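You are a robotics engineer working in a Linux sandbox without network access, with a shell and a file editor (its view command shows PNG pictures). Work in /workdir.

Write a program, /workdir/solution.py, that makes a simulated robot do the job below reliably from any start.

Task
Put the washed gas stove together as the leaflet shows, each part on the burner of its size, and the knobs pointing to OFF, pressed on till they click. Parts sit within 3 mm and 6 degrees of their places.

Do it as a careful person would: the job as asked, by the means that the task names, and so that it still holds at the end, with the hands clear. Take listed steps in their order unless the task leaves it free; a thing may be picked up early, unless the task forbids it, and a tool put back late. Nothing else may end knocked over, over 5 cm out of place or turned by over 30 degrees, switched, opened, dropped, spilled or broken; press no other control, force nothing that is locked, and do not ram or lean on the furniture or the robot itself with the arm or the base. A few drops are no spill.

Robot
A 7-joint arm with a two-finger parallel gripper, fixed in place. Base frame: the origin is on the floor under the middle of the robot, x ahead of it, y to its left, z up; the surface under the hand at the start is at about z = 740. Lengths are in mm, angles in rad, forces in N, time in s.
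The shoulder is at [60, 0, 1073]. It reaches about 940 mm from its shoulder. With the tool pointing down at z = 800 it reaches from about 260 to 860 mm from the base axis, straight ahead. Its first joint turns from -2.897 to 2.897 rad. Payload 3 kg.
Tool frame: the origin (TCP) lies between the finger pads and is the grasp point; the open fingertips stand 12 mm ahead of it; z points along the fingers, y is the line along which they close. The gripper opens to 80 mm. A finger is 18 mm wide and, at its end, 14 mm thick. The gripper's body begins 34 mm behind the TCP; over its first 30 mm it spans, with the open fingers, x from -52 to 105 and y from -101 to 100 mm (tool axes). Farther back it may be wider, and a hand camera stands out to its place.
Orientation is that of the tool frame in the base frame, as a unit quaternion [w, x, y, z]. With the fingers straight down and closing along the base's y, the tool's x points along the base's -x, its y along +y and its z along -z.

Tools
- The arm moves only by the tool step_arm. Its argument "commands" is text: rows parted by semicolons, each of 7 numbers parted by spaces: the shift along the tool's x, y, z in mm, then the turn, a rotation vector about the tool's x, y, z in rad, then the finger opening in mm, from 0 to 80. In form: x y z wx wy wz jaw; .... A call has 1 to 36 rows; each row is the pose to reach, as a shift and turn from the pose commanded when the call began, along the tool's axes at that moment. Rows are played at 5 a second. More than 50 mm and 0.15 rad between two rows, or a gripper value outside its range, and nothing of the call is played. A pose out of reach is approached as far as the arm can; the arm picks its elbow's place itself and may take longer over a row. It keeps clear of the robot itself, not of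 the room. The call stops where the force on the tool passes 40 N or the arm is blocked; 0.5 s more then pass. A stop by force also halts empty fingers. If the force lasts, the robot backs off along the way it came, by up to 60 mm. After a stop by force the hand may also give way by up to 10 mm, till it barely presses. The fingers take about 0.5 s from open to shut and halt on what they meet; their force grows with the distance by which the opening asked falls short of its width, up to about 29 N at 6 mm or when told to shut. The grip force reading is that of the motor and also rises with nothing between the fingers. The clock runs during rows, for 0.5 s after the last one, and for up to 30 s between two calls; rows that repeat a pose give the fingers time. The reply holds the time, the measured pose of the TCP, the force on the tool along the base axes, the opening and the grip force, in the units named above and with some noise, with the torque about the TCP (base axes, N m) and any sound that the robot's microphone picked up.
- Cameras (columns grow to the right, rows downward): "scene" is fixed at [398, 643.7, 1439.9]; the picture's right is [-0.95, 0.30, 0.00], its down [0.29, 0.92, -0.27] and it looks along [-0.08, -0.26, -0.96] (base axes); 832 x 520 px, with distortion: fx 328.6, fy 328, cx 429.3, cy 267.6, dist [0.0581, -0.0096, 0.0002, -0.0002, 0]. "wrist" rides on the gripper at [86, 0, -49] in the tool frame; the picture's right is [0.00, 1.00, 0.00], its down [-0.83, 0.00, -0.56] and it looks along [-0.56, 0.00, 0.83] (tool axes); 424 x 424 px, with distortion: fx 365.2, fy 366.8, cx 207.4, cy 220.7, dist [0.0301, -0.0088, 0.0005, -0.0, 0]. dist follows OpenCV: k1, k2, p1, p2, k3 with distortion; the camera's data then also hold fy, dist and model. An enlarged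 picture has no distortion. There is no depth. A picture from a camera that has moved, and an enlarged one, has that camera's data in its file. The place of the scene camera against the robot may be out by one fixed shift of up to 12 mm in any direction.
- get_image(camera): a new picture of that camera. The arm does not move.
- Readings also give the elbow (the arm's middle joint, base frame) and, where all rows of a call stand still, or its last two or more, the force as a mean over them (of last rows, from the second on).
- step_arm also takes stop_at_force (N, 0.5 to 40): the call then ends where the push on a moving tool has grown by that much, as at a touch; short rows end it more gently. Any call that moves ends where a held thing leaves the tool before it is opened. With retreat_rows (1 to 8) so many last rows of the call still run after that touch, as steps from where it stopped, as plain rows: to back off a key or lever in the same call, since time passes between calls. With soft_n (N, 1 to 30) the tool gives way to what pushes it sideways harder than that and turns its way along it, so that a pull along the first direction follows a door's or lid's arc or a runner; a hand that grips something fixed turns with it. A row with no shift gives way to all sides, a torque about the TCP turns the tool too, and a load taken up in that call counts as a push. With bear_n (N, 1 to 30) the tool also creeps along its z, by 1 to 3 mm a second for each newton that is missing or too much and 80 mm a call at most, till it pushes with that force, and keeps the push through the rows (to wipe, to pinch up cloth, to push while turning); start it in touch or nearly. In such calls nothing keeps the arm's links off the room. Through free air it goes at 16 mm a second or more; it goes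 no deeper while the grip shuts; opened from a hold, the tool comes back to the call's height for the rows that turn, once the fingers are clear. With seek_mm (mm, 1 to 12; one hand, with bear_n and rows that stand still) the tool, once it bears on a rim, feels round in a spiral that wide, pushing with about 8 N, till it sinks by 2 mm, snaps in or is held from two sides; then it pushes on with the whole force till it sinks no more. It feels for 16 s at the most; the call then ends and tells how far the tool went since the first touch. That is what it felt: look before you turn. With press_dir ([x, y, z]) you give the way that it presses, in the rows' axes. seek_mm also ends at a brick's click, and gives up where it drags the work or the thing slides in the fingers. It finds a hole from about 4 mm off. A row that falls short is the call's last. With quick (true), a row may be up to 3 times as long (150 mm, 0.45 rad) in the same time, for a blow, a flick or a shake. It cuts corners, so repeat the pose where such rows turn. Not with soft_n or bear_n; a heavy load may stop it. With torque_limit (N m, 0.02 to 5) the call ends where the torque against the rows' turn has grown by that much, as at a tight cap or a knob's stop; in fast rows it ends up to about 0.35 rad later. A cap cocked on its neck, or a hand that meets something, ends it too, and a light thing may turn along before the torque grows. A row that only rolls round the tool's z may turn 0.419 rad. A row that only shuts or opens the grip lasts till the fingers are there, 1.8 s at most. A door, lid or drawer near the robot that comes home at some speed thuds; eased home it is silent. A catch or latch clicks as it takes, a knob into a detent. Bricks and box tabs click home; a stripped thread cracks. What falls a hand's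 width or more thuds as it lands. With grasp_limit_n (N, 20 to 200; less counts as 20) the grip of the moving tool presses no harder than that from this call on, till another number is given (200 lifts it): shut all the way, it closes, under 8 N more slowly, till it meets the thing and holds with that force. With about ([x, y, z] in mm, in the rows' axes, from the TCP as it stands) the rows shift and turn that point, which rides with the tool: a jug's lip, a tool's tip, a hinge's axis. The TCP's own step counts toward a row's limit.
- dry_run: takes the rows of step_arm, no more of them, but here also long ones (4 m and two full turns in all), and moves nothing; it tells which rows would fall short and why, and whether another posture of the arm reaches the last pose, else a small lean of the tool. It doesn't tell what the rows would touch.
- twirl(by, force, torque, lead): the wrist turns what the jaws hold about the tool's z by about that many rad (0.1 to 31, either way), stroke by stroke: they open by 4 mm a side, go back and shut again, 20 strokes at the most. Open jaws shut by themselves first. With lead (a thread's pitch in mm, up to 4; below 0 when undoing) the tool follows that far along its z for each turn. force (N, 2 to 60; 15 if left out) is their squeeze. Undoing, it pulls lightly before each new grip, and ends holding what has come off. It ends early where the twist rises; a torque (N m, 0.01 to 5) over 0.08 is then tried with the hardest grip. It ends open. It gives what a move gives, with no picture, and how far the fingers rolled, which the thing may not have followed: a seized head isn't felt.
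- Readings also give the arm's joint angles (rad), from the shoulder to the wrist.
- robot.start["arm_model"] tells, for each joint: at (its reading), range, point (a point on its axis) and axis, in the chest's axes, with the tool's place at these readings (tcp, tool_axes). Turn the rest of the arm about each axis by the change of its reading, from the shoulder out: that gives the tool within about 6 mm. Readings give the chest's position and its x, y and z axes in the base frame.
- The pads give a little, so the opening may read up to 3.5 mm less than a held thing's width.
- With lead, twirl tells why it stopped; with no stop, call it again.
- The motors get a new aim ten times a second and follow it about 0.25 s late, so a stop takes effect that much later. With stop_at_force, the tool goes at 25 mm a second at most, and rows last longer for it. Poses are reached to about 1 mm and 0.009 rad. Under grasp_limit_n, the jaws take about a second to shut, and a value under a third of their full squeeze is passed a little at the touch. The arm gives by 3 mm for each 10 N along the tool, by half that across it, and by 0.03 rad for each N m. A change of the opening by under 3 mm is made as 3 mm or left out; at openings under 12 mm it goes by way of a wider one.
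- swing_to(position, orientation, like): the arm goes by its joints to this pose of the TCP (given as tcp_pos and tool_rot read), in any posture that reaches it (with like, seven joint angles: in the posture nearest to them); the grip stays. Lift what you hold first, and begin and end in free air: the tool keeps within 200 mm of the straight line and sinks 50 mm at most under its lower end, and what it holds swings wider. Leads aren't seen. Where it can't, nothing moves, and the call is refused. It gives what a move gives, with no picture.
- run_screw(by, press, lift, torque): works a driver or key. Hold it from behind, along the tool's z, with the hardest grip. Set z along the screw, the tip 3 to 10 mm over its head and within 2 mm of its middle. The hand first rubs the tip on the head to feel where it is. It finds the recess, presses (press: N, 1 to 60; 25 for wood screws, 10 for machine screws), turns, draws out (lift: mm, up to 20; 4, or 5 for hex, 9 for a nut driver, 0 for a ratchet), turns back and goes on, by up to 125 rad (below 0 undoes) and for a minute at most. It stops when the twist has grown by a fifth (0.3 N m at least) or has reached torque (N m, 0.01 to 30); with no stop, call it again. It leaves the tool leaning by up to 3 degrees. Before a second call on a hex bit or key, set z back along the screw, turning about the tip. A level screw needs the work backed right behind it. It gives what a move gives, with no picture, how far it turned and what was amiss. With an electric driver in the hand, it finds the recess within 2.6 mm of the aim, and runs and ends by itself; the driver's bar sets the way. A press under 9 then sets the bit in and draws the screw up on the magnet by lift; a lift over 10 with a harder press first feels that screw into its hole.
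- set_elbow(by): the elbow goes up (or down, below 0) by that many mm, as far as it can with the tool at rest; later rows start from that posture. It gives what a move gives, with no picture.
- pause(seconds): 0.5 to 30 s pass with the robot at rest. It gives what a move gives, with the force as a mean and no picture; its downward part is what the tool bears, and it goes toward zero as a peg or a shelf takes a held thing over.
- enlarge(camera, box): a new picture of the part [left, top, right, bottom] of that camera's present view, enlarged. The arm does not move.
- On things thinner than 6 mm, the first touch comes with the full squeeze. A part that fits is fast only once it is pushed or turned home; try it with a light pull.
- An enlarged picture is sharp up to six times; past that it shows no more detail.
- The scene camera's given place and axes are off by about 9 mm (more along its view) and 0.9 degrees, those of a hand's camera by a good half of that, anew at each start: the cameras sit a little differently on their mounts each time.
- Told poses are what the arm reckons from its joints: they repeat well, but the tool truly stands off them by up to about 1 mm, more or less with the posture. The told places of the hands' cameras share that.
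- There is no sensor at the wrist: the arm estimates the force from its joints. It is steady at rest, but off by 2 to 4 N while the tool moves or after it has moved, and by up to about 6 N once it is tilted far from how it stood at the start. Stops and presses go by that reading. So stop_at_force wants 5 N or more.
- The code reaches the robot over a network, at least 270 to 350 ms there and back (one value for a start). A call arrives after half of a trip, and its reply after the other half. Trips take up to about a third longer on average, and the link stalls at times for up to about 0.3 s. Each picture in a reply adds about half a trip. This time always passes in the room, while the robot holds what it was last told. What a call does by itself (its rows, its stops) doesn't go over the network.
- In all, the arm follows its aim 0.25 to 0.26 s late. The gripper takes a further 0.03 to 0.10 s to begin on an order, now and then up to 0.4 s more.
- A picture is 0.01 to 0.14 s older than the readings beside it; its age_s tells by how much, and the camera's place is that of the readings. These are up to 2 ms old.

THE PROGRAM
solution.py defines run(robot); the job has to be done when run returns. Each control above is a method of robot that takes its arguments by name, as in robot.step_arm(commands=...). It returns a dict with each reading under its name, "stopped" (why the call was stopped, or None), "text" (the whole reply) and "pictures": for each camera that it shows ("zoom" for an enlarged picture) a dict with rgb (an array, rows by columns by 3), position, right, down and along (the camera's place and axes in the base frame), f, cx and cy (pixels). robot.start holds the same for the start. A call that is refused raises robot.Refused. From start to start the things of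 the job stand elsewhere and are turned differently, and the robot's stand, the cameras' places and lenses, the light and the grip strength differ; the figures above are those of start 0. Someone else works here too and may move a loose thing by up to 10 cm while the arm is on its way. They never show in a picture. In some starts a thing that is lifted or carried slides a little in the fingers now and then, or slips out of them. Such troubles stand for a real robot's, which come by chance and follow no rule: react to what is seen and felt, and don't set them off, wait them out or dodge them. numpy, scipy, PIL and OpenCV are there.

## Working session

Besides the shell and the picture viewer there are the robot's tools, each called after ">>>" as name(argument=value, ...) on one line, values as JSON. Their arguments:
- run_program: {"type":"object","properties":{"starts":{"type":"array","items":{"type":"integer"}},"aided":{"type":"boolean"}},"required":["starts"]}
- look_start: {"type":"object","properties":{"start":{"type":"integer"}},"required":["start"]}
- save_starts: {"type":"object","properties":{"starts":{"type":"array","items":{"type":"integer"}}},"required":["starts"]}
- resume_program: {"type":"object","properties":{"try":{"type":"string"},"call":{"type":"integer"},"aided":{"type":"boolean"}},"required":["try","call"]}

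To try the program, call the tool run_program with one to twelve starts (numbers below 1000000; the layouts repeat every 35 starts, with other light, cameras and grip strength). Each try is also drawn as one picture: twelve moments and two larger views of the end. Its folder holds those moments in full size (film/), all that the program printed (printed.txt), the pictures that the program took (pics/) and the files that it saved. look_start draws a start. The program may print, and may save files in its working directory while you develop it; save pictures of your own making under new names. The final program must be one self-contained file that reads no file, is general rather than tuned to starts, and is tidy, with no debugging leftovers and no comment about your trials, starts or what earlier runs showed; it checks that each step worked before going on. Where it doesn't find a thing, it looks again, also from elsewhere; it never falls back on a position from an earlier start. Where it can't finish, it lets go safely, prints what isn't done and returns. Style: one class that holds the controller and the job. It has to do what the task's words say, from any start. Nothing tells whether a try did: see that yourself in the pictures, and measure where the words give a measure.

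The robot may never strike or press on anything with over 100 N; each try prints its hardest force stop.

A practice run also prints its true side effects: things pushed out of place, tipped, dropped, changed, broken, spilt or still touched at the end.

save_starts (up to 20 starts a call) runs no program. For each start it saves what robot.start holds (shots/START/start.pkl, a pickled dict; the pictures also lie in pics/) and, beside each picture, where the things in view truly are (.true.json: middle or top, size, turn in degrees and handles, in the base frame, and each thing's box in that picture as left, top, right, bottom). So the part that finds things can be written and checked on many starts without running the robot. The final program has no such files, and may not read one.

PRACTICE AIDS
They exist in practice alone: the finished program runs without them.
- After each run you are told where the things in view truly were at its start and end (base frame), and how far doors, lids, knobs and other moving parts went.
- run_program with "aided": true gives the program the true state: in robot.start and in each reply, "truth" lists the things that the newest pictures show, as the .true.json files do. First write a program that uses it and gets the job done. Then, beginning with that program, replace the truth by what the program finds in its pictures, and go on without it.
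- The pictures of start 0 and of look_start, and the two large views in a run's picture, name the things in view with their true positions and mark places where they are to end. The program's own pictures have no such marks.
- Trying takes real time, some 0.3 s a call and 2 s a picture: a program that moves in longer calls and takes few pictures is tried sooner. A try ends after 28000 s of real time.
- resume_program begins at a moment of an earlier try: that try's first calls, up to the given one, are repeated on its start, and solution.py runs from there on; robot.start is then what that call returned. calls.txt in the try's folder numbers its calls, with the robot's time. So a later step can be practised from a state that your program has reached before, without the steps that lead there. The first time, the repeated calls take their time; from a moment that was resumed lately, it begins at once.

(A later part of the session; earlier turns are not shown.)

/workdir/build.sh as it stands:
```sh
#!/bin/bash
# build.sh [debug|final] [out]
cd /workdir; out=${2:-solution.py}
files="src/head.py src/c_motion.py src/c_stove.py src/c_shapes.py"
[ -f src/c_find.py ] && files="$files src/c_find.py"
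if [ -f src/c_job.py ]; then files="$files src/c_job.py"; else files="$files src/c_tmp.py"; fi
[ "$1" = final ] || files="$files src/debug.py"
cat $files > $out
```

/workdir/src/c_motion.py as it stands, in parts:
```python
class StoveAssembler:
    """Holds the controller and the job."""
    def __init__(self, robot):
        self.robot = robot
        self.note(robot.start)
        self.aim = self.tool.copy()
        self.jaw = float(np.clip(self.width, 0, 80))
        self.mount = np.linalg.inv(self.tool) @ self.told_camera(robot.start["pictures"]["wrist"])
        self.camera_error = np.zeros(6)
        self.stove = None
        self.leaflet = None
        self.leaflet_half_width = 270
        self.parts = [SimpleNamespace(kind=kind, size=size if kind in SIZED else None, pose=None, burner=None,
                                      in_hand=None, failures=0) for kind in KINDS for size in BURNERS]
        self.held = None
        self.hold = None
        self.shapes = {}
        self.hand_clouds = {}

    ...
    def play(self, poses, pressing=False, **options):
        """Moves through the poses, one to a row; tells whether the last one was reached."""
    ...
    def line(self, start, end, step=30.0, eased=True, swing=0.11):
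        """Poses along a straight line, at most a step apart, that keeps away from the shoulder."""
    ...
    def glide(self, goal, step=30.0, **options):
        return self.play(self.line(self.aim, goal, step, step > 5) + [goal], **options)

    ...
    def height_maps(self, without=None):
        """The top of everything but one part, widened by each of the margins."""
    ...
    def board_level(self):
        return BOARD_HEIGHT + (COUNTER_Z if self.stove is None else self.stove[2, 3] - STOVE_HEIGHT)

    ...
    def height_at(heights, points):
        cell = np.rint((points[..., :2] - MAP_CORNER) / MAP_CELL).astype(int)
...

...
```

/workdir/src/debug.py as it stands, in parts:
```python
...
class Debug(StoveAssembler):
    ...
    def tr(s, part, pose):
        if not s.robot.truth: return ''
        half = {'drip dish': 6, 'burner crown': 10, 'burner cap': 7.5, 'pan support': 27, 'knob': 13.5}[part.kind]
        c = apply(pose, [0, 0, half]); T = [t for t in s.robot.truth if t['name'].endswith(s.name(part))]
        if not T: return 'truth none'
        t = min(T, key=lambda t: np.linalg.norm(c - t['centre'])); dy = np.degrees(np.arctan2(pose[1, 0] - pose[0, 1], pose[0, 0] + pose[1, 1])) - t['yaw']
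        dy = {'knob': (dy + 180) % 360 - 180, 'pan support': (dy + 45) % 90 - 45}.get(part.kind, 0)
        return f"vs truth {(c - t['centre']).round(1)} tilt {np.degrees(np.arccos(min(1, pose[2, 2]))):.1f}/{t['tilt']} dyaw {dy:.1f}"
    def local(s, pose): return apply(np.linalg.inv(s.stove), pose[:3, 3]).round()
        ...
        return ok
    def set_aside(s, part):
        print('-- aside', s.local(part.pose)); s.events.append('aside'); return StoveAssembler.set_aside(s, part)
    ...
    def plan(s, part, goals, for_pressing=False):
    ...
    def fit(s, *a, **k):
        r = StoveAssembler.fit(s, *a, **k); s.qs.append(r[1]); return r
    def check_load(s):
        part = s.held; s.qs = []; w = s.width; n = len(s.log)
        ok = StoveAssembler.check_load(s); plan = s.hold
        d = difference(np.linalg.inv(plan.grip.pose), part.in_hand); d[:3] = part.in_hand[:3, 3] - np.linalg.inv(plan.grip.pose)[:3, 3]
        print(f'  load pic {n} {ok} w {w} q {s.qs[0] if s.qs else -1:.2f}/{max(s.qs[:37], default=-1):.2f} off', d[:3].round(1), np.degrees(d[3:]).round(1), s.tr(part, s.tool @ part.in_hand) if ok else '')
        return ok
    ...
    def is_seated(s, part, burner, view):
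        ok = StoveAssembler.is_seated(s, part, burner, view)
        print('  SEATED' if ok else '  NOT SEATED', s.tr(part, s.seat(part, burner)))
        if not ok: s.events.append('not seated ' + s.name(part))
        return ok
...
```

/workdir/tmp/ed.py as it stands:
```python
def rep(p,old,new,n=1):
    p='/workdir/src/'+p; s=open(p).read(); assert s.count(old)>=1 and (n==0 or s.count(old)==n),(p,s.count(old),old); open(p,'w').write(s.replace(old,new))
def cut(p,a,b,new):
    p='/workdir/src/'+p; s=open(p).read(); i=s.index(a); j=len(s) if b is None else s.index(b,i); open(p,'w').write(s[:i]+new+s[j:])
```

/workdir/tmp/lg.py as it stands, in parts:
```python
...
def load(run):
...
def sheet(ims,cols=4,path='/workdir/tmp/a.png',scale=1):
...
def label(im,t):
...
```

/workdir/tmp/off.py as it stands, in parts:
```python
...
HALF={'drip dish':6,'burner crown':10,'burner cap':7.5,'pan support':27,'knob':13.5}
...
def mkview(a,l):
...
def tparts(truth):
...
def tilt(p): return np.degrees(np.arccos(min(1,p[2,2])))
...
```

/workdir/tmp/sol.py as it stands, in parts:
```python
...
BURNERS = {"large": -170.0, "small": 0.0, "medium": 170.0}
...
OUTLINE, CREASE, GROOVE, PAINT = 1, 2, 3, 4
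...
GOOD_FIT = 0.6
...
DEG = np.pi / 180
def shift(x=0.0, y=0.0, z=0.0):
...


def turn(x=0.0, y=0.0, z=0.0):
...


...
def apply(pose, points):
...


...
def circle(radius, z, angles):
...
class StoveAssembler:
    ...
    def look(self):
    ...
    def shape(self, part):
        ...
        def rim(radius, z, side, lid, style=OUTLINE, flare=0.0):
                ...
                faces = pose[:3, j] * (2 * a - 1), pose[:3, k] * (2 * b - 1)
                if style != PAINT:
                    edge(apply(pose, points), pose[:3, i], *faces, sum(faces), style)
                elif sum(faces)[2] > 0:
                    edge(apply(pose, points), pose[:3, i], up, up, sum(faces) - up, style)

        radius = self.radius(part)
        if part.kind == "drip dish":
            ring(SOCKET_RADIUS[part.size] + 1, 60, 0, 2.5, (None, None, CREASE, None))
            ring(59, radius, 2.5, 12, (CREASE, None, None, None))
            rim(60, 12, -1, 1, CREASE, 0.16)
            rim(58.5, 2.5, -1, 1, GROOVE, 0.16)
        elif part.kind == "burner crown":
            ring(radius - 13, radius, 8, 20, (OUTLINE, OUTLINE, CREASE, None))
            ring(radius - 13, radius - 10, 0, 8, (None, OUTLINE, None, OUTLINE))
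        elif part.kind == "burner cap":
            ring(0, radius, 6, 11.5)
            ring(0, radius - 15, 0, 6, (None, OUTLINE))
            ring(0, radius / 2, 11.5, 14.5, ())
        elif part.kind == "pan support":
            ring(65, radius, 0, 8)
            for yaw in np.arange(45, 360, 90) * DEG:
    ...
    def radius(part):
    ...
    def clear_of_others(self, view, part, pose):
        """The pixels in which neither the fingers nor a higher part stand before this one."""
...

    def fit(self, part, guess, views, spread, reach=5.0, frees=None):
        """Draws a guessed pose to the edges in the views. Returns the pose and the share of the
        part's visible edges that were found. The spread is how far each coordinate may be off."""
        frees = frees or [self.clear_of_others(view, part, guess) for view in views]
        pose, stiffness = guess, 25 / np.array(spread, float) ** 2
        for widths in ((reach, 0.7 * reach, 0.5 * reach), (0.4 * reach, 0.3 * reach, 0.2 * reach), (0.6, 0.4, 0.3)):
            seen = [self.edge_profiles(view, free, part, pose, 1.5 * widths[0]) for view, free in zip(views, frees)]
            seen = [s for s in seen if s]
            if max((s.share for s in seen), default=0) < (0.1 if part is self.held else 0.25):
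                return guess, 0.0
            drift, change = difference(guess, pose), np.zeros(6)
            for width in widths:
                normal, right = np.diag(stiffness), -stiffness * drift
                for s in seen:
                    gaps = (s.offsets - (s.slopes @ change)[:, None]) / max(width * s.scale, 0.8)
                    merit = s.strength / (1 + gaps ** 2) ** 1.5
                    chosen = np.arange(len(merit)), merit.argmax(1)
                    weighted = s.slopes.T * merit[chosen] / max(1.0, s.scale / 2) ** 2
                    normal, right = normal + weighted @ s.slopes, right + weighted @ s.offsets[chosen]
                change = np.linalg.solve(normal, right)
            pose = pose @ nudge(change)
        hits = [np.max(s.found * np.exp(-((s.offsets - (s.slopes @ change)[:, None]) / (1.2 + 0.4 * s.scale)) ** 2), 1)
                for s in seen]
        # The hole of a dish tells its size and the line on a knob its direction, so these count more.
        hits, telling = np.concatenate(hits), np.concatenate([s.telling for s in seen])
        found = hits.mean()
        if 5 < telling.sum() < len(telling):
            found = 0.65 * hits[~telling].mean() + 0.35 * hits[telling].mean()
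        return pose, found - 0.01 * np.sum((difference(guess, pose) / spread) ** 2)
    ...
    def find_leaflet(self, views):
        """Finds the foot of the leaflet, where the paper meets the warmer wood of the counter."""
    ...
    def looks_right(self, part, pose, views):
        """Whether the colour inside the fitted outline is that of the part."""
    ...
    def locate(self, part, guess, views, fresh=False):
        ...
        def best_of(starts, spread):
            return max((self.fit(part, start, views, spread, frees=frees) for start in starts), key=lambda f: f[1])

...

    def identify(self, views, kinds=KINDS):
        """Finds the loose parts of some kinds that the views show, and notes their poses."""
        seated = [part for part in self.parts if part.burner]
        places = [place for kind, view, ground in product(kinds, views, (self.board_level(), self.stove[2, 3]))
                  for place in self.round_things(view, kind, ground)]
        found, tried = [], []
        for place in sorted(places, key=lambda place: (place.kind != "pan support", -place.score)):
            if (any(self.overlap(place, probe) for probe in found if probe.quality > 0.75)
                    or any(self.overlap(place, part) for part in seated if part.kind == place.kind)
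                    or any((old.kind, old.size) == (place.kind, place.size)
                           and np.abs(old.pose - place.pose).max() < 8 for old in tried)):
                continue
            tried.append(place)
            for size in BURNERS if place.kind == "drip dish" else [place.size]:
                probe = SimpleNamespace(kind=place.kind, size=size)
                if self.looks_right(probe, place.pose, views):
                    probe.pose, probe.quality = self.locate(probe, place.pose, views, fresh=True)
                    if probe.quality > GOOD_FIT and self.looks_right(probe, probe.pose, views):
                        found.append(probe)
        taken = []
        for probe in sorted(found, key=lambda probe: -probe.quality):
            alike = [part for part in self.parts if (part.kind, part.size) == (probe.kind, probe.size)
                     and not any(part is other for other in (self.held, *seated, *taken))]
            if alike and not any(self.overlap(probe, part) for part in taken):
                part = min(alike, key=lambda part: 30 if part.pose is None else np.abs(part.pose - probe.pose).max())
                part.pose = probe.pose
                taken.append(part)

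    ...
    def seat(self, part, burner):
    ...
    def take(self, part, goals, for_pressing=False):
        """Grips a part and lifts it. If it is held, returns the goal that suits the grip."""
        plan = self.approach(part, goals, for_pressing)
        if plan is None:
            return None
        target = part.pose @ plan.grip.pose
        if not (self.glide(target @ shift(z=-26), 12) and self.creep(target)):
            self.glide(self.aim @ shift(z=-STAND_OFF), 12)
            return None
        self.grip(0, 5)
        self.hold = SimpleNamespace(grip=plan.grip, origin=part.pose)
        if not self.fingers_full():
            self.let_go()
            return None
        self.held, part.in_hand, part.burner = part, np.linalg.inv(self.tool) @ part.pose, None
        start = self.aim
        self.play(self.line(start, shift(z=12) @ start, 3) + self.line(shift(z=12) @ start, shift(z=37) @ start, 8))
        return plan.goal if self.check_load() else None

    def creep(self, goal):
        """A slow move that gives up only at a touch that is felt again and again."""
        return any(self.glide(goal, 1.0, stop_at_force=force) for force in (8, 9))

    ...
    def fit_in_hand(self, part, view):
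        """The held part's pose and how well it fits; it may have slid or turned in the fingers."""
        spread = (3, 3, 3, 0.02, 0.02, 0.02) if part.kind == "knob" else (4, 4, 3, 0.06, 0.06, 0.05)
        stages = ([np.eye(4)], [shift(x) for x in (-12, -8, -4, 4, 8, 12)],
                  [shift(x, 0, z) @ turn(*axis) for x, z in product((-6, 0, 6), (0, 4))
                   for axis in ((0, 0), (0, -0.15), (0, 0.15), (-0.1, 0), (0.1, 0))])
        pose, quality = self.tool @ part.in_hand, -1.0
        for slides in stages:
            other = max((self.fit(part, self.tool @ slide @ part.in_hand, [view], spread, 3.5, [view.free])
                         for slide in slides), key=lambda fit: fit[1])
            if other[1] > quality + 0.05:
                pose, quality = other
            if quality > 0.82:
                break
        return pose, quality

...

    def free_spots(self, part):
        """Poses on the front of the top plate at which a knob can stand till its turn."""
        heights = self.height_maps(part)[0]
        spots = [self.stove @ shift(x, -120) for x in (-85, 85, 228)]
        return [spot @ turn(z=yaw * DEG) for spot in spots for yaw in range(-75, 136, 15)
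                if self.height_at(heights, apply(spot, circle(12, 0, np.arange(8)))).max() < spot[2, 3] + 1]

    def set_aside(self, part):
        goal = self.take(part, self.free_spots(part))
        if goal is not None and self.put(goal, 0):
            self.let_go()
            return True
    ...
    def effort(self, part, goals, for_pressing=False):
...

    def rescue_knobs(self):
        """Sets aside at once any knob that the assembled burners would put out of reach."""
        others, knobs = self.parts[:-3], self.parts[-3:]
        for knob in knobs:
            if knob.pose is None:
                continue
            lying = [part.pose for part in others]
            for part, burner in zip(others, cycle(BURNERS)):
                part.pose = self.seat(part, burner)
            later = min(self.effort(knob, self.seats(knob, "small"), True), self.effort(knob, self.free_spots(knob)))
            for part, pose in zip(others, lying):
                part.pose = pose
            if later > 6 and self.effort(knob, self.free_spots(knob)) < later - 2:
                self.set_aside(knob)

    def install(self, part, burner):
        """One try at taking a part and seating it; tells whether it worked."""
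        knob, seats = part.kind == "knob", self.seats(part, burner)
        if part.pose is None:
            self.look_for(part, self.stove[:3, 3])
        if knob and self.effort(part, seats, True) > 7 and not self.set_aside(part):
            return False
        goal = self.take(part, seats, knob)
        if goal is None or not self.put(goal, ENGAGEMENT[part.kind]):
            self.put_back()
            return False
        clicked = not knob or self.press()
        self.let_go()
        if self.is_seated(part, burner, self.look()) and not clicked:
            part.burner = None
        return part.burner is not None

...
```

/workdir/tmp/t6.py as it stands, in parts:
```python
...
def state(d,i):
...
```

```bash
cd /workdir && cat > tmp/dg.py <<'EOF'
# dg.py RUN [pattern] : sections of diag.txt that hold trouble (or match the pattern)
import sys,re,glob
for run in sorted(glob.glob(f'/workdir/runs/{sys.argv[1]}')):
    t=open(run+'/diag.txt').read(); secs=re.split(r'(?m)^(?===)',t); pat=sys.argv[2] if len(sys.argv)>2 else None
    print('#####',run.split('/')[-1]); seen=0
    for s in secs[1:]:
        puts=[float(m.split()[2]) for m in re.findall(r'put err \[([^\]]*)\]',s)]
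        bad='LOOKFOR' in s or 'NOT SEATED' in s or 'NONE' in s or any(p>7 for p in puts) or 'SEATED' not in s or re.search(r"! .*(stopped|reach|thud|left|leav)",s) or 'False' in s
        if (re.search(pat,s.split('\n')[0]) if pat else bad):
            s=re.sub(r' dyaw 0.0','',s); s=re.sub(r'\s+\]',']',s); s=re.sub(r'\[\s+','[',s); s=re.sub(r' +',' ',s).replace(' vs truth',' T')
            L=s.rstrip().split('\n'); n=int(sys.argv[3]) if len(sys.argv)>3 else 14
            print('\n'.join(l[:190] for l in L[:n])); seen+=1
            if seen>5: break
EOF
python tmp/dg.py "017*"
```

```text
##### 017_start0
== large burner cap large [416. -5. -58.] call 136
 plan c2.3 lean 0->0 w66 yaw 21->-79
 locate pic 49 q 0.93 moved [-0.3 -0. 0.] T [-0.1 -0.1 0.3] tilt 0.2/0
 <genexpr> err [0.6 0.3 10.2] F [-1.9 1.3 1.5] w 80.0
 <genexpr> err [0.8 -0. 10.4] F [-1.4 2.4 1.9] w 80.0
##### 017_start10
== large drip dish large [535. 62. -58.] call 50
 plan c1.4 lean 9->9 w0 yaw 102->-81
 locate pic 25 q 0.89 moved [0.5 0.2 0.] T [0. -0.5 0.8] tilt 0.3/0
 load pic 26 True w 0.0 q 0.89/0.89 off [-2.1 2.4 -0.6] [-0.8 1. -0.1] T [-1. -2.8 2.6] tilt 1.3/1
 load pic 27 True w 0.0 q 0.94/0.94 off [-2.2 2.1 -0.8] [-0.7 1.2 -0.1] T [-2.6 1.6 3.4] tilt 0.2/1
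 put err [-0.4 0.6 19.3] F [-0.2 3.3 0.8] w 0.0
 load pic 28 True w 0.0 q 0.94/0.94 off [-2.4 2.2 -1.] [-0.6 1.1 -0.1] T [-2.1 1. 3.7] tilt 0.1/1
 put err [0. 0.2 20.6] F [0.2 1.4 2.5] w 0.0
 load pic 29 True w 0.0 q 0.96/0.96 off [-2.4 2.2 -1.1] [-0.7 1.2 -0.1] T [-2.2 1.6 3.8] tilt 0.6/1
 put err [-0.3 -0. 5.6] F [0.9 0.6 1.6] w 0.0
 locate pic 30 q 0.75 moved [1.7 -0.8 0.4] T [0.2 -0.4 1.3] tilt 0.2/0
 misplacement [1.8 0.4 0.2 0.]
 SEATED T [-1.5 0.3 0.9] tilt 0.0/0
== small drip dish small [536. -93. -58.] call 72
 plan c0.7 lean 9->9 w0 yaw 10->4
 locate pic 31 q 0.91 moved [0.2 0.7 0.1] T [-0.6 0.2 0.9] tilt 0.1/0
 load pic 32 True w 0.0 q 0.48/0.90 off [11.6 -1.9 1.3] [-1.3 0.5 -0.1] T [-1.7 0.2 1.9] tilt 1.5/2
 load pic 33 True w 0.0 q 0.45/0.84 off [12.3 -4.3 6.8] [-6. -1.9 -0.] T [-0.9 -2.5 3.2] tilt 5.1/5
 put err [1. -1.2 10.4] F [1.6 -4. 2.7] w 0.0
 locate pic 34 q 0.79 moved [0.8 0.9 -0.1] T [-0.3 -0.7 0.8] tilt 0.2/0
 misplacement [1.2 -0.1 0.2 0.]
 SEATED T [-1.1 -1.6 0.9] tilt 0.0/0
== small burner cap small [-169. -0. 0.] call 156
 plan NONE
== small burner cap small [-169. -0. 0.] call 172
 plan NONE
== small burner cap small [-169. -0. 0.] call 174
 plan NONE
== small burner cap small [-169. -0. 0.] call 176
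 plan NONE
##### 017_start19
== small drip dish small [527. -168. -59.] call 65
 plan c0.7 lean 9->9 w0 yaw 69->47
 locate pic 29 q 0.92 moved [-0.4 0.2 0.8] T [0.8 0.2 0.4] tilt 0.1/0
 LOOKFOR small drip dish pic 31
 found [515. -97. -58.] T [0.9 0.6 0.5] tilt 0.2/0
 load pic 30 False w 0.0 q 0.42/0.50 off [0.2 0.4 0.4] [0.1 -0.2 0.2]
== knob medium [171. -0. -0.] call 274
-- aside [171. -0. -0.]
 plan NONE
== knob medium [205. 155. -66.] call 276
-- aside [205. 155. -66.]
 plan c8.6 lean 10->10 w36 yaw 25->70
 locate pic 86 q 0.89 moved [0.1 0.1 -0.9] T [0.7 0.5 0.] tilt 0.2/0 dyaw 1.8
 load pic 87 True w 35.0 q 0.99/0.99 off [0. -0.1 -0.1] [0.1 -0.2 -0.] T [0.7 0.5 -0.1] tilt 0.3/0 dyaw 1.8
 load pic 88 True w 35.0 q 0.98/0.98 off [-0.1 -0.2 -0.1] [0.1 -0.2 -0.] T [0.1 0.8 -0.5] tilt 0.1/0 dyaw 1.0
 put err [0.5 0.2 2.4] F [0.5 -2. -0.6] w 35.0
 plan c0.2 lean 6->6 w11 yaw -20->19
 locate pic 89 q 0.93 moved [0.7 -0.8 -0.8] T [0.6 0. -0.7] tilt 0.1/0 dyaw -0.4
 load pic 90 True w 11.4 q 0.90/0.90 off [-0.1 0.2 1.3] [-0.1 -0.2 0.] T [1.2 0.6 -0.8] tilt 0.0/0 dyaw -0.4
 load pic 91 True w 11.4 q 0.82/0.82 off [-0.6 0. 0.8] [-0.1 -0.1 0.] T [1.4 1.2 -1.] tilt 0.2/0 dyaw -0.0
 put err [0.4 0.9 9.1] F [1. 0. 0.6] w 11.4
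 load pic 92 True w 11.4 q 0.89/0.89 off [-0.1 -0. 1.1] [-0.1 -0.1 0.] T [1.4 0.7 -1.1] tilt 0.4/0 dyaw -0.0
 put err [-0.4 0.4 3.] F [-1.4 -1. -0.4] w 11.4
##### 017_start6
== large drip dish large [538. 34. -57.] call 44
 plan c1.4 lean 9->9 w0 yaw 112->-72
 locate pic 22 q 0.89 moved [-0.8 -0.5 0.6] T [0.1 0.1 2.3] tilt 0.6/0
 LOOKFOR large drip dish pic 24
 found [532. 36. -57.] T [1.5 0.9 1.5] tilt 0.1/0
 load pic 23 False w 0.0 q 0.35/0.45 off [-0.4 -0.9 -1.1] [0.1 -0.2 0.1]
== knob large [-305. 127. -58.] call 225
 plan c1.6 lean 0->0 w11 yaw 72->166
 locate pic 74 q 0.97 moved [-0.9 -0.4 -1.1] T [0. 1.1 0.2] tilt 0.3/0 dyaw -0.4
 load pic 75 True w 11.2 q 0.96/0.96 off [-0.2 0.4 0.5] [0. 0.1 -0.2] T [-1. 1.1 0.1] tilt 0.5/0 dyaw -0.4
 load pic 76 True w 11.2 q 0.90/0.90 off [0.6 0.4 1.3] [-0. 0.1 -0.2] T [0.6 -0.5 0.9] tilt 0.2/2 dyaw -0.2
 put err [-0.1 -0.8 8.2] F [1.4 -1.6 -1.3] w 11.2
 ! 242 glide glide ['heard: snap'] [258. 329. 839.]
 press err [-0.2 -0.8 4.3] F [-1.4 -10.1 12.6] w 11.2
 locate pic 77 q 0.96 moved [-0.3 -1.3 -1.2] T [-0. -0.9 -0.9] tilt 0.2/0 dyaw 0.1
 misplacement [1.3 -1.2 0.2 0.]
 SEATED T [0.2 0.5 0.3] tilt 0.0/0 dyaw 0.1
```

```bash
cd /workdir/tmp && export OMP_NUM_THREADS=1 && python - <<'EOF'
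from t6 import *
np.set_printoptions(suppress=True,precision=1,linewidth=200)
ims=[]
for run,idx,name in (('017_start0',(48,49,50,51),'large burner cap'),('017_start19',(29,30,31),'small drip dish'),('017_start6',(22,23,24),'large drip dish')):
    d=load(run)
    for i in idx:
        l=d['log'][i]; T=[t for t in l['truth'] if t['name']==name]
        print(run,i,'call',l['call'],l['tag'][:28],'tool',l['tool'][:3,3],'w',l['width'],[(t['centre'],t['tilt']) for t in T])
        if i not in (48,51): ims.append(label(l['picture']['rgb'],f'{run} {i}'))
    c=d['log'][idx[0]+(run[-2:]=='t0')]['call']
    for m in d['moves']:
        if c<=m[0]<=c+5: print('    ',m[0],m[1][:3,3],'F',m[4],'w',m[5],m[6])
sheet(ims,4)
EOF
```

```text
017_start0 48 call 136 install<install<install_all tool [555.8 312.1 906.1] w 68.2 [([727.0, 110.0, 755.0], 0)]
017_start0 49 call 138 approach<take<install<instal tool [727.7 110.6 833.3] w 80.0 [([727.0, 110.0, 755.0], 0)]
017_start0 50 call 144 look_at<install_all tool [688.4  91.3 988.1] w 80.0 [([742.0, 46.0, 755.0], 0)]
017_start0 51 call 146 approach<take<install<instal tool [718.3 219.1 836.9] w 60.1 [([742.0, 46.0, 755.0], 0)]
     139 [727.3 110.2 789.3] F [-0.1, 1.8, -0.8] w 80.0 None
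     140 [727.4 110.2 774. ] F [-1.9, 1.3, 1.5] w 80.0 stopped in row 19: the force on the tool changed by as much as was asked; the commanded pose now lies on the row's line, as far along as the tool got
     141 [727.6 109.9 774.2] F [-1.4, 2.4, 1.9] w 80.0 stopped in row 6: the force on the tool changed by as much as was asked; the commanded pose now lies on the row's line, as far along as the tool got
     142 [726.6 110.1 843.6] F [0.9, 1.1, -0.3] w 80.0 None
     143 [688.4  91.3 988.1] F [0.1, 1.2, -3.0] w 80.0 None
017_start19 29 call 67 approach<take<install<instal tool [ 754.3 -120.3  832.8] w 14.1 [([689.0, -84.0, 754.0], 0)]
017_start19 30 call 72 check_load<check_load<take<i tool [ 744.8 -112.8  801.4] w 0.0 [([731.0, -25.0, 754.0], 0)]
017_start19 31 call 76 look_at<look_for<look_for<ch tool [647.6 -78.7 988.8] w 14.1 [([731.0, -25.0, 754.0], 0)]
     68 [ 748.7 -115.2  789.9] F [0.9, -1.7, -0.4] w 14.1 None
     69 [ 745.  -113.7  764.9] F [0.1, -2.1, -0.9] w 14.1 None
     70 [ 745.  -113.7  765. ] F [0.1, -2.0, -0.9] w 0.0 None
     71 [ 744.8 -112.8  801.4] F [-0.4, -1.4, -0.7] w 0.0 None
017_start6 22 call 46 approach<take<install<instal tool [804.3 -75.  833.6] w 13.9 [([875.0, -54.0, 754.0], 0)]
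017_start6 23 call 51 check_load<check_load<take<i tool [814.9 -69.3 802.5] w 0.0 [([872.0, -49.0, 754.0], 0)]
017_start6 24 call 55 look_at<look_for<look_for<ch tool [803.4 -49.9 982.6] w 13.9 [([872.0, -49.0, 754.0], 0)]
     47 [810.5 -71.6 790.6] F [0.5, 0.0, 0.3] w 13.9 None
     48 [814.1 -70.5 765.7] F [1.2, -0.9, 0.9] w 13.9 None
     49 [814.3 -70.3 765.3] F [2.1, -0.3, 1.3] w 0.0 None
     50 [814.9 -69.3 802.5] F [0.5, -1.6, -0.4] w 0.0 None
```

View /workdir/tmp/a.png

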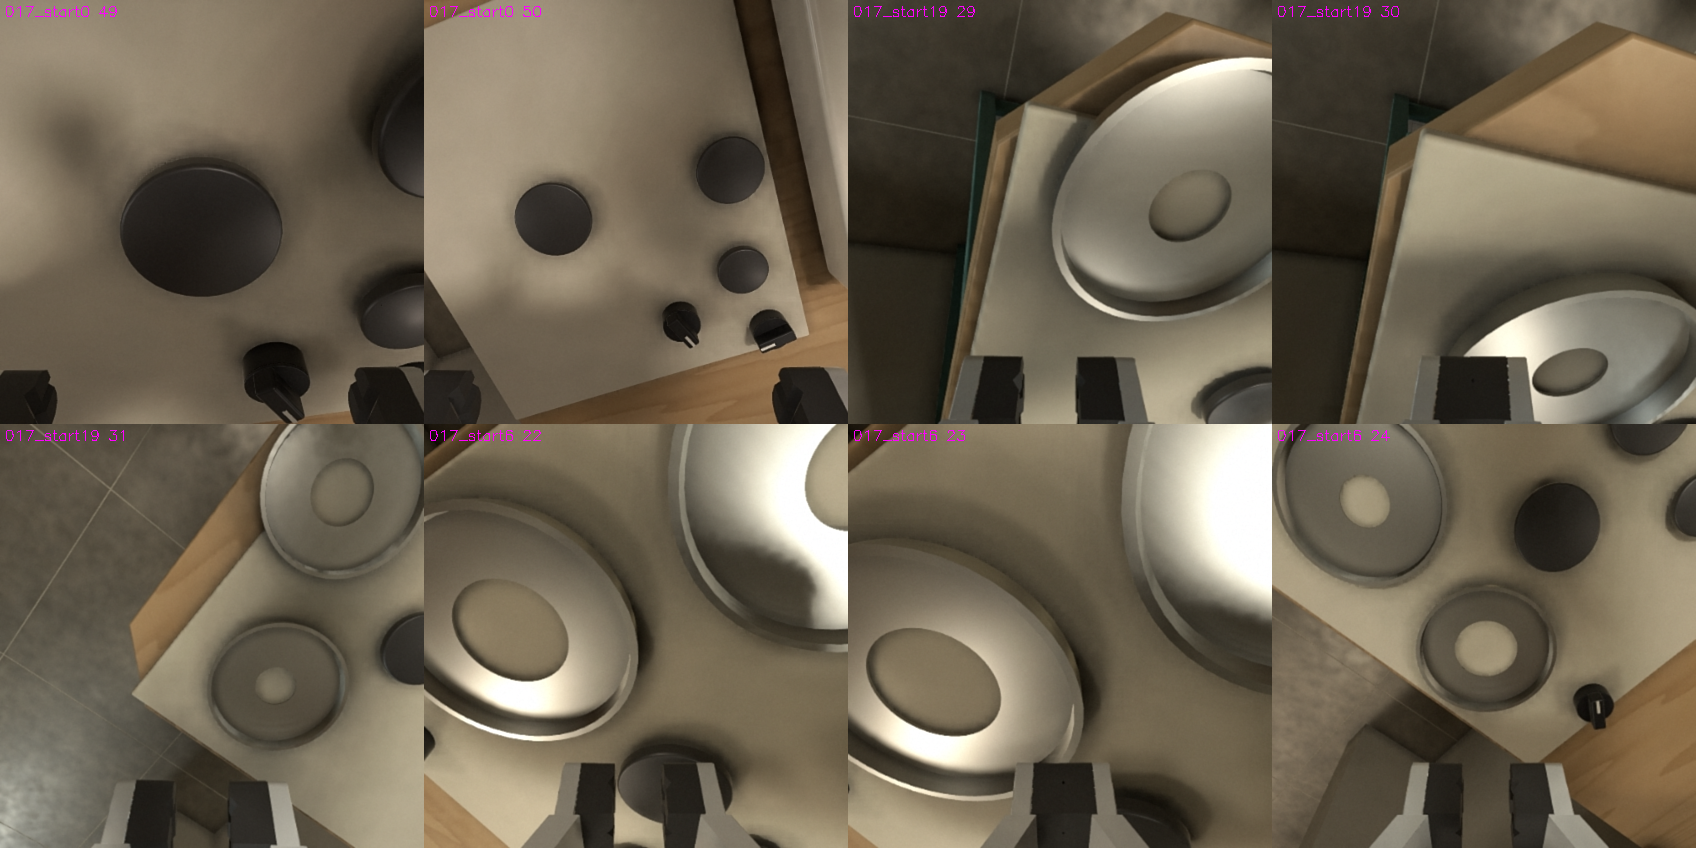

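```bash
cd /workdir/tmp && export OMP_NUM_THREADS=1 && cat > t10.py <<'EOF'
# in-hand refit as the program would do it (from the logged in_hand), error against truth
from t6 import *
np.set_printoptions(suppress=True,precision=1,linewidth=200)
kind=sys.argv[1]; rows=[]
for pat in sys.argv[2:]:
 for run in sorted(glob.glob('/workdir/runs/'+pat)):
  run=run.split('/')[-1]; d=load(run); prev=None
  for i,l in enumerate(d['log']):
    if l['held'] is None or l['parts'][l['held']]['kind']!=kind: prev=None; continue
    if run.startswith('014') and 'put' in l['tag']: continue
    a,v,l=state(d,i); part=a.held
    if prev is not None and 'take' not in l['tag']: part.in_hand=prev
    T=[t for t in tparts(l['truth']) if (t.kind,t.size)==(part.kind,part.size)]
    if not T: continue
    pose,q=a.fit_in_hand(part,v); prev=np.linalg.inv(a.tool)@pose
    t=min(T,key=lambda t:np.linalg.norm((t.pose-pose)[:3,3])); e=apply(pose,[0,0,HALF[kind]])-t.t['centre']
    gone=np.linalg.norm(e)>20
    if not gone: rows.append((q,np.hypot(*e[:2]),e[2],abs(tilt(pose)-t.tilt)))
    if gone or rows[-1][1]>1.8 or q<0.75: print(run,i,part.size,'GONE' if gone else '','q%.2f'%q,e,'tilt %.1f/%d'%(tilt(pose),t.tilt))
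R=np.array(rows); print(len(R),'median',np.median(R,0).round(2).tolist(),'rms xy %.2f'%np.sqrt((R[:,1]**2).mean()),'qmin %.2f'%R[:,0].min())
EOF
../build.sh debug tmp/sol.py; python t10.py "drip dish" "014*" "015*" "017*"
python - <<'EOF'
from ed import *
rep('c_shapes.py',"            rim(58.5, 2.5, -1, 1, GROOVE, 0.16)\n","            rim(58.5, 2.5, -1, 1, GROOVE, 0.16)\n            rim(61.5, 0, 1, -1, CREASE, 0.16)\n")
EOF
../build.sh debug tmp/sol.py; python t10.py "drip dish" "014*" "015*" "017*"
```

```text
017_start0 26 large  q0.89 [-0. -3.  2.] tilt 0.6/1
017_start0 27 large  q0.96 [-1.4  2.   1.7] tilt 0.4/1
017_start10 26 large  q0.89 [-1.  -2.8  2.6] tilt 1.3/1
017_start10 27 large  q0.94 [-2.6  1.6  3.4] tilt 0.2/1
017_start10 28 large  q0.94 [-2.1  1.   3.7] tilt 0.1/1
017_start10 29 large  q0.96 [-2.2  1.6  3.8] tilt 0.6/1
017_start10 33 small  q0.84 [-0.9 -2.5  3.2] tilt 5.1/5
017_start19 26 large  q0.94 [1.6 1.  0.5] tilt 0.4/1
017_start19 30 small GONE q0.50 [-42.4 -57.6  42.9] tilt 5.7/0
017_start6 23 large GONE q0.45 [ 4.3 -9.3 34. ] tilt 5.3/0
41 median [0.93, 0.94, 2.08, 0.5] rms xy 1.46 qmin 0.84
017_start0 26 large  q0.86 [ 0.2 -2.3  1.7] tilt 0.3/1
017_start10 26 large  q0.86 [-0.8 -2.1  2.2] tilt 1.1/1
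017_start10 27 large  q0.94 [-1.7  0.9  2.8] tilt 0.3/1
017_start19 30 small GONE q0.46 [-37.5 -49.4  33.3] tilt 8.6/0
017_start6 23 large GONE q0.44 [  6.  -15.5  39.4] tilt 0.5/0
41 median [0.93, 0.65, 2.19, 0.5] rms xy 0.95 qmin 0.86
```

```bash
cd /workdir/tmp && export OMP_NUM_THREADS=1 && cp sol.py sol0.py; for v in "61.5 None" "62 None" "61 None" "61.5 CREASE" "62 CREASE"; do set -- $v; sed -e "s/rim(61.5, 0, 1/rim($1, 0, 1/" -e "s/60, 0, 2.5, (None, None, CREASE, None)/60, 0, 2.5, (None, None, CREASE, $2)/" sol0.py > sol.py; echo "$v: $(python t10.py 'drip dish' '014*' '015*' '017*' | tail -1)  $(python t9.py 'drip dish' 015_start16 017_start0 017_start6 017_start10 017_start19 | grep ^lying)"; done; cp sol0.py sol.py
```

```text
61.5 None: 41 median [0.93, 0.65, 2.19, 0.5] rms xy 0.95 qmin 0.86  lying 32 bad [0 0 0] median [0.89, 0.8, -0.28, 0.14] qmin 0.75
62 None: 41 median [0.91, 1.09, 1.43, 0.56] rms xy 1.35 qmin 0.84  lying 32 bad [0 0 0] median [0.87, 0.82, -0.34, 0.15] qmin 0.73
61 None: 41 median [0.91, 1.52, 2.58, 0.33] rms xy 1.82 qmin 0.79  lying 32 bad [0 0 0] median [0.88, 0.79, -0.2, 0.15] qmin 0.74
61.5 CREASE: 41 median [0.92, 0.65, 2.2, 0.45] rms xy 0.94 qmin 0.83  lying 32 bad [0 0 0] median [0.84, 0.81, -0.27, 0.14] qmin 0.71
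62 CREASE: 41 median [0.89, 1.13, 1.5, 0.5] rms xy 1.36 qmin 0.80  lying 32 bad [0 0 0] median [0.81, 0.8, -0.33, 0.16] qmin 0.69
```

```bash
cd /workdir/tmp && python - <<'EOF'
from ed import *
# fit: the least visible share as an argument
rep('c_shapes.py','''    def fit(self, part, guess, views, spread, reach=5.0, frees=None):
        """Draws a guessed pose to the edges in the views. Returns the pose and the share of the
        part's visible edges that were found. The spread is how far each coordinate may be off."""
        frees = frees or [self.clear_of_others(view, part, guess) for view in views]
        pose, stiffness = guess, 25 / np.array(spread, float) ** 2
''','''    def fit(self, part, guess, views, frees, spread, close=False):
        """Draws a guessed pose to the edges in the free pixels of the views. Returns the pose and
        the share of the part's visible edges that were found. The spread is how far each coordinate
        may be off. From close by, a small piece of the part will do."""
        reach, least_share = (3.5, 0.1) if close else (5.0, 0.25)
        pose, stiffness = guess, 25 / np.array(spread, float) ** 2
''')
rep('c_shapes.py',"< (0.1 if part is self.held else 0.25):","< least_share:")
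rep('c_find.py',"self.fit(part, start, views, spread, frees=frees)","self.fit(part, start, views, frees, spread)")
rep('c_job.py',"[view], spread, 3.5, [view.free])","[view], [view.free], spread, True)")
rep('c_job.py','''        if not (self.glide(target @ shift(z=-26), 12) and self.creep(target)):
''','''        if not (self.glide(target @ shift(z=-26), 12) and self.still_there(part) and self.creep(target)):
''')
rep('c_job.py','''    def creep(self, goal):''','''    def still_there(self, part):
        """A last look before the fingers go round a part."""
        view = self.look()
        free = self.clear_of_others(view, part, part.pose)
        pose, quality = self.fit(part, part.pose, [view], [free], (4, 4, 3, 0.06, 0.06, 0.05), True)
        return quality > 0.52 and np.linalg.norm((pose - part.pose)[:3, 3]) < 4

    def creep(self, goal):''')
# identify: sockets are no parts; a part may have fallen onto its seat
rep('c_find.py','''        found, tried = [], []
''','''        places += [SimpleNamespace(kind=part.kind, size=part.size, pose=self.seat(part, part.size), score=1.0)
                   for below, part in zip(self.parts[:6], self.parts[3:9]) if below.burner and part.kind in kinds]
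        found, tried = [], []
''')
rep('c_find.py','''                    if probe.quality > GOOD_FIT and self.looks_right(probe, probe.pose, views):
''','''                    if (probe.quality > GOOD_FIT and self.looks_right(probe, probe.pose, views)
                            and not self.is_socket(probe)):
''')
rep('c_find.py','''    def identify(self, views''','''    def is_socket(self, probe):
        """The dark mouth of a bare burner may pass for a cap or a knob that stands in it."""
        x, y, z = apply(np.linalg.inv(self.stove), probe.pose[:3, 3])
        return (probe.kind in ("burner cap", "knob") and z < 18
                and min(np.hypot(x - middle, y) for middle in BURNERS.values()) < 22)

    def identify(self, views''')
cut('c_job.py','    def free_spots(self, part):','    def set_aside','''    def free_spots(self, part):
        """Poses at which a part can wait for its turn: for a knob on the front of the top plate,
        for the others where a part lay before."""
        heights = self.height_maps(part)[0]
        spots = [self.stove @ shift(x, -120) for x in (-85, 85, 228)] if part.kind == "knob" else self.vacated
        footprint = np.vstack([circle(share * self.radius(part), 0, np.arange(25)) for share in (0.3, 0.7, 1.0)])
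        return [spot @ turn(z=yaw * DEG) for spot in spots
                if self.height_at(heights, apply(spot, footprint)).max() < spot[2, 3] + 1
                for yaw in (range(-75, 136, 15) if part.kind == "knob" else range(0, 360, 30))]

''')
rep('c_job.py','''    def rescue_knobs(self):''','''    def make_room(self, part, goals):
        """Sets aside a loose neighbour that leaves the hand no room at a part or at its goals."""
        others = [other for other in self.parts if other is not part and other.pose is not None and not other.burner]
        for other in sorted(others, key=lambda other: min(np.linalg.norm((other.pose - pose)[:3, 3])
                                                          for pose in (part.pose, *goals[:1])))[:4]:
            lying, other.pose = other.pose, None
            in_the_way = self.plan(part, goals) is not None
            other.pose = lying
            if in_the_way and self.set_aside(other):
                return

    def rescue_knobs(self):''')
rep('c_job.py','''        if knob and self.effort(part, seats, True) > 7 and not self.set_aside(part):
            return False
''','''        relayed = knob and self.effort(part, seats, True) > 7
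        goals = self.free_spots(part) if relayed else seats
        if self.plan(part, goals) is None:
            self.make_room(part, goals)
        if relayed and not self.set_aside(part) and self.plan(part, seats, True) is None:
            return False
''')
rep('c_job.py','''        start = self.aim
        self.play(self.line(start, shift(z=12)''','''        if abs(part.pose[2, 3] - self.board_level()) < 2.5 and part.pose[2, 2] > np.cos(3 * DEG):
            self.vacated.append(shift(*part.pose[:2, 3], self.board_level()))
        start = self.aim
        self.play(self.line(start, shift(z=12)''')
rep('c_motion.py',"        self.hold = None\n","        self.hold = None\n        self.vacated = []\n")
rep('debug.py',"    def check_load(s):","""    def still_there(s, part):
        s.qs = []; ok = StoveAssembler.still_there(s, part); print(f'  still pic {len(s.log) - 1} {ok} q {s.qs[0]:.2f}', '' if ok else s.tr(part, part.pose))
        if not ok: s.events.append('moved ' + s.name(part))
        return ok
    def make_room(s, part, goals):
        print('  MAKEROOM'); s.events.append('room ' + s.name(part)); StoveAssembler.make_room(s, part, goals)
    def check_load(s):""")
EOF
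../build.sh debug tmp/sol.py; ../build.sh debug; export OMP_NUM_THREADS=1; cat > t11.py <<'EOF'
# survey replay on new-format logs
from t6 import *
np.set_printoptions(suppress=True,precision=1,linewidth=200)
for pat in sys.argv[1:]:
 for run in sorted(glob.glob('/workdir/runs/'+pat)):
  run=run.split('/')[-1]; d=load(run); idx=[i for i,l in enumerate(d['log']) if 'survey' in l['tag']][:9]
  a,v,l=state(d,idx[0]); views=[mkview(a,d['log'][i]) for i in idx]; t0=time.time()
  a.find_leaflet(views[3:6]); a.identify(views)
  T=tparts([t for i in idx for t in d['log'][i]['truth']]); out=[]
  for p in a.parts:
      if p.pose is None: out.append('MISSING '+a.name(p)); continue
      e=min([np.linalg.norm(apply(p.pose,[0,0,HALF[p.kind]])-t.t['centre']) for t in T if (t.kind,t.size)==(p.kind,p.size)],default=999)
      if e>3.5: out.append('%s err %.0f'%(a.name(p),e))
  print(run,'%.0fs'%(time.time()-t0),out)
  if len(sys.argv)>2: a.vacated=[shift(*a.parts[0].pose[:2,3],a.board_level())]; a.parts[0].pose=None; print([len(a.free_spots(p)) for p in a.parts[1:]])
EOF
timeout 550 python t11.py "017*" 015_start16
```

```text
017_start0 18s []
[12, 12, 12, 12, 12, 12, 12, 12, 12, 12, 12, 45, 45, 45]
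017_start10 21s []
[12, 12, 12, 12, 12, 12, 12, 12, 12, 12, 12, 45, 45, 45]
017_start19 18s ['knob err 8']
[12, 12, 12, 12, 12, 12, 12, 12, 12, 12, 12, 45, 45, 45]
017_start6 23s []
[12, 12, 12, 12, 12, 12, 12, 12, 12, 12, 12, 45, 45, 45]
015_start16 19s []
[12, 12, 12, 12, 12, 12, 12, 12, 12, 12, 12, 45, 45, 45]
```

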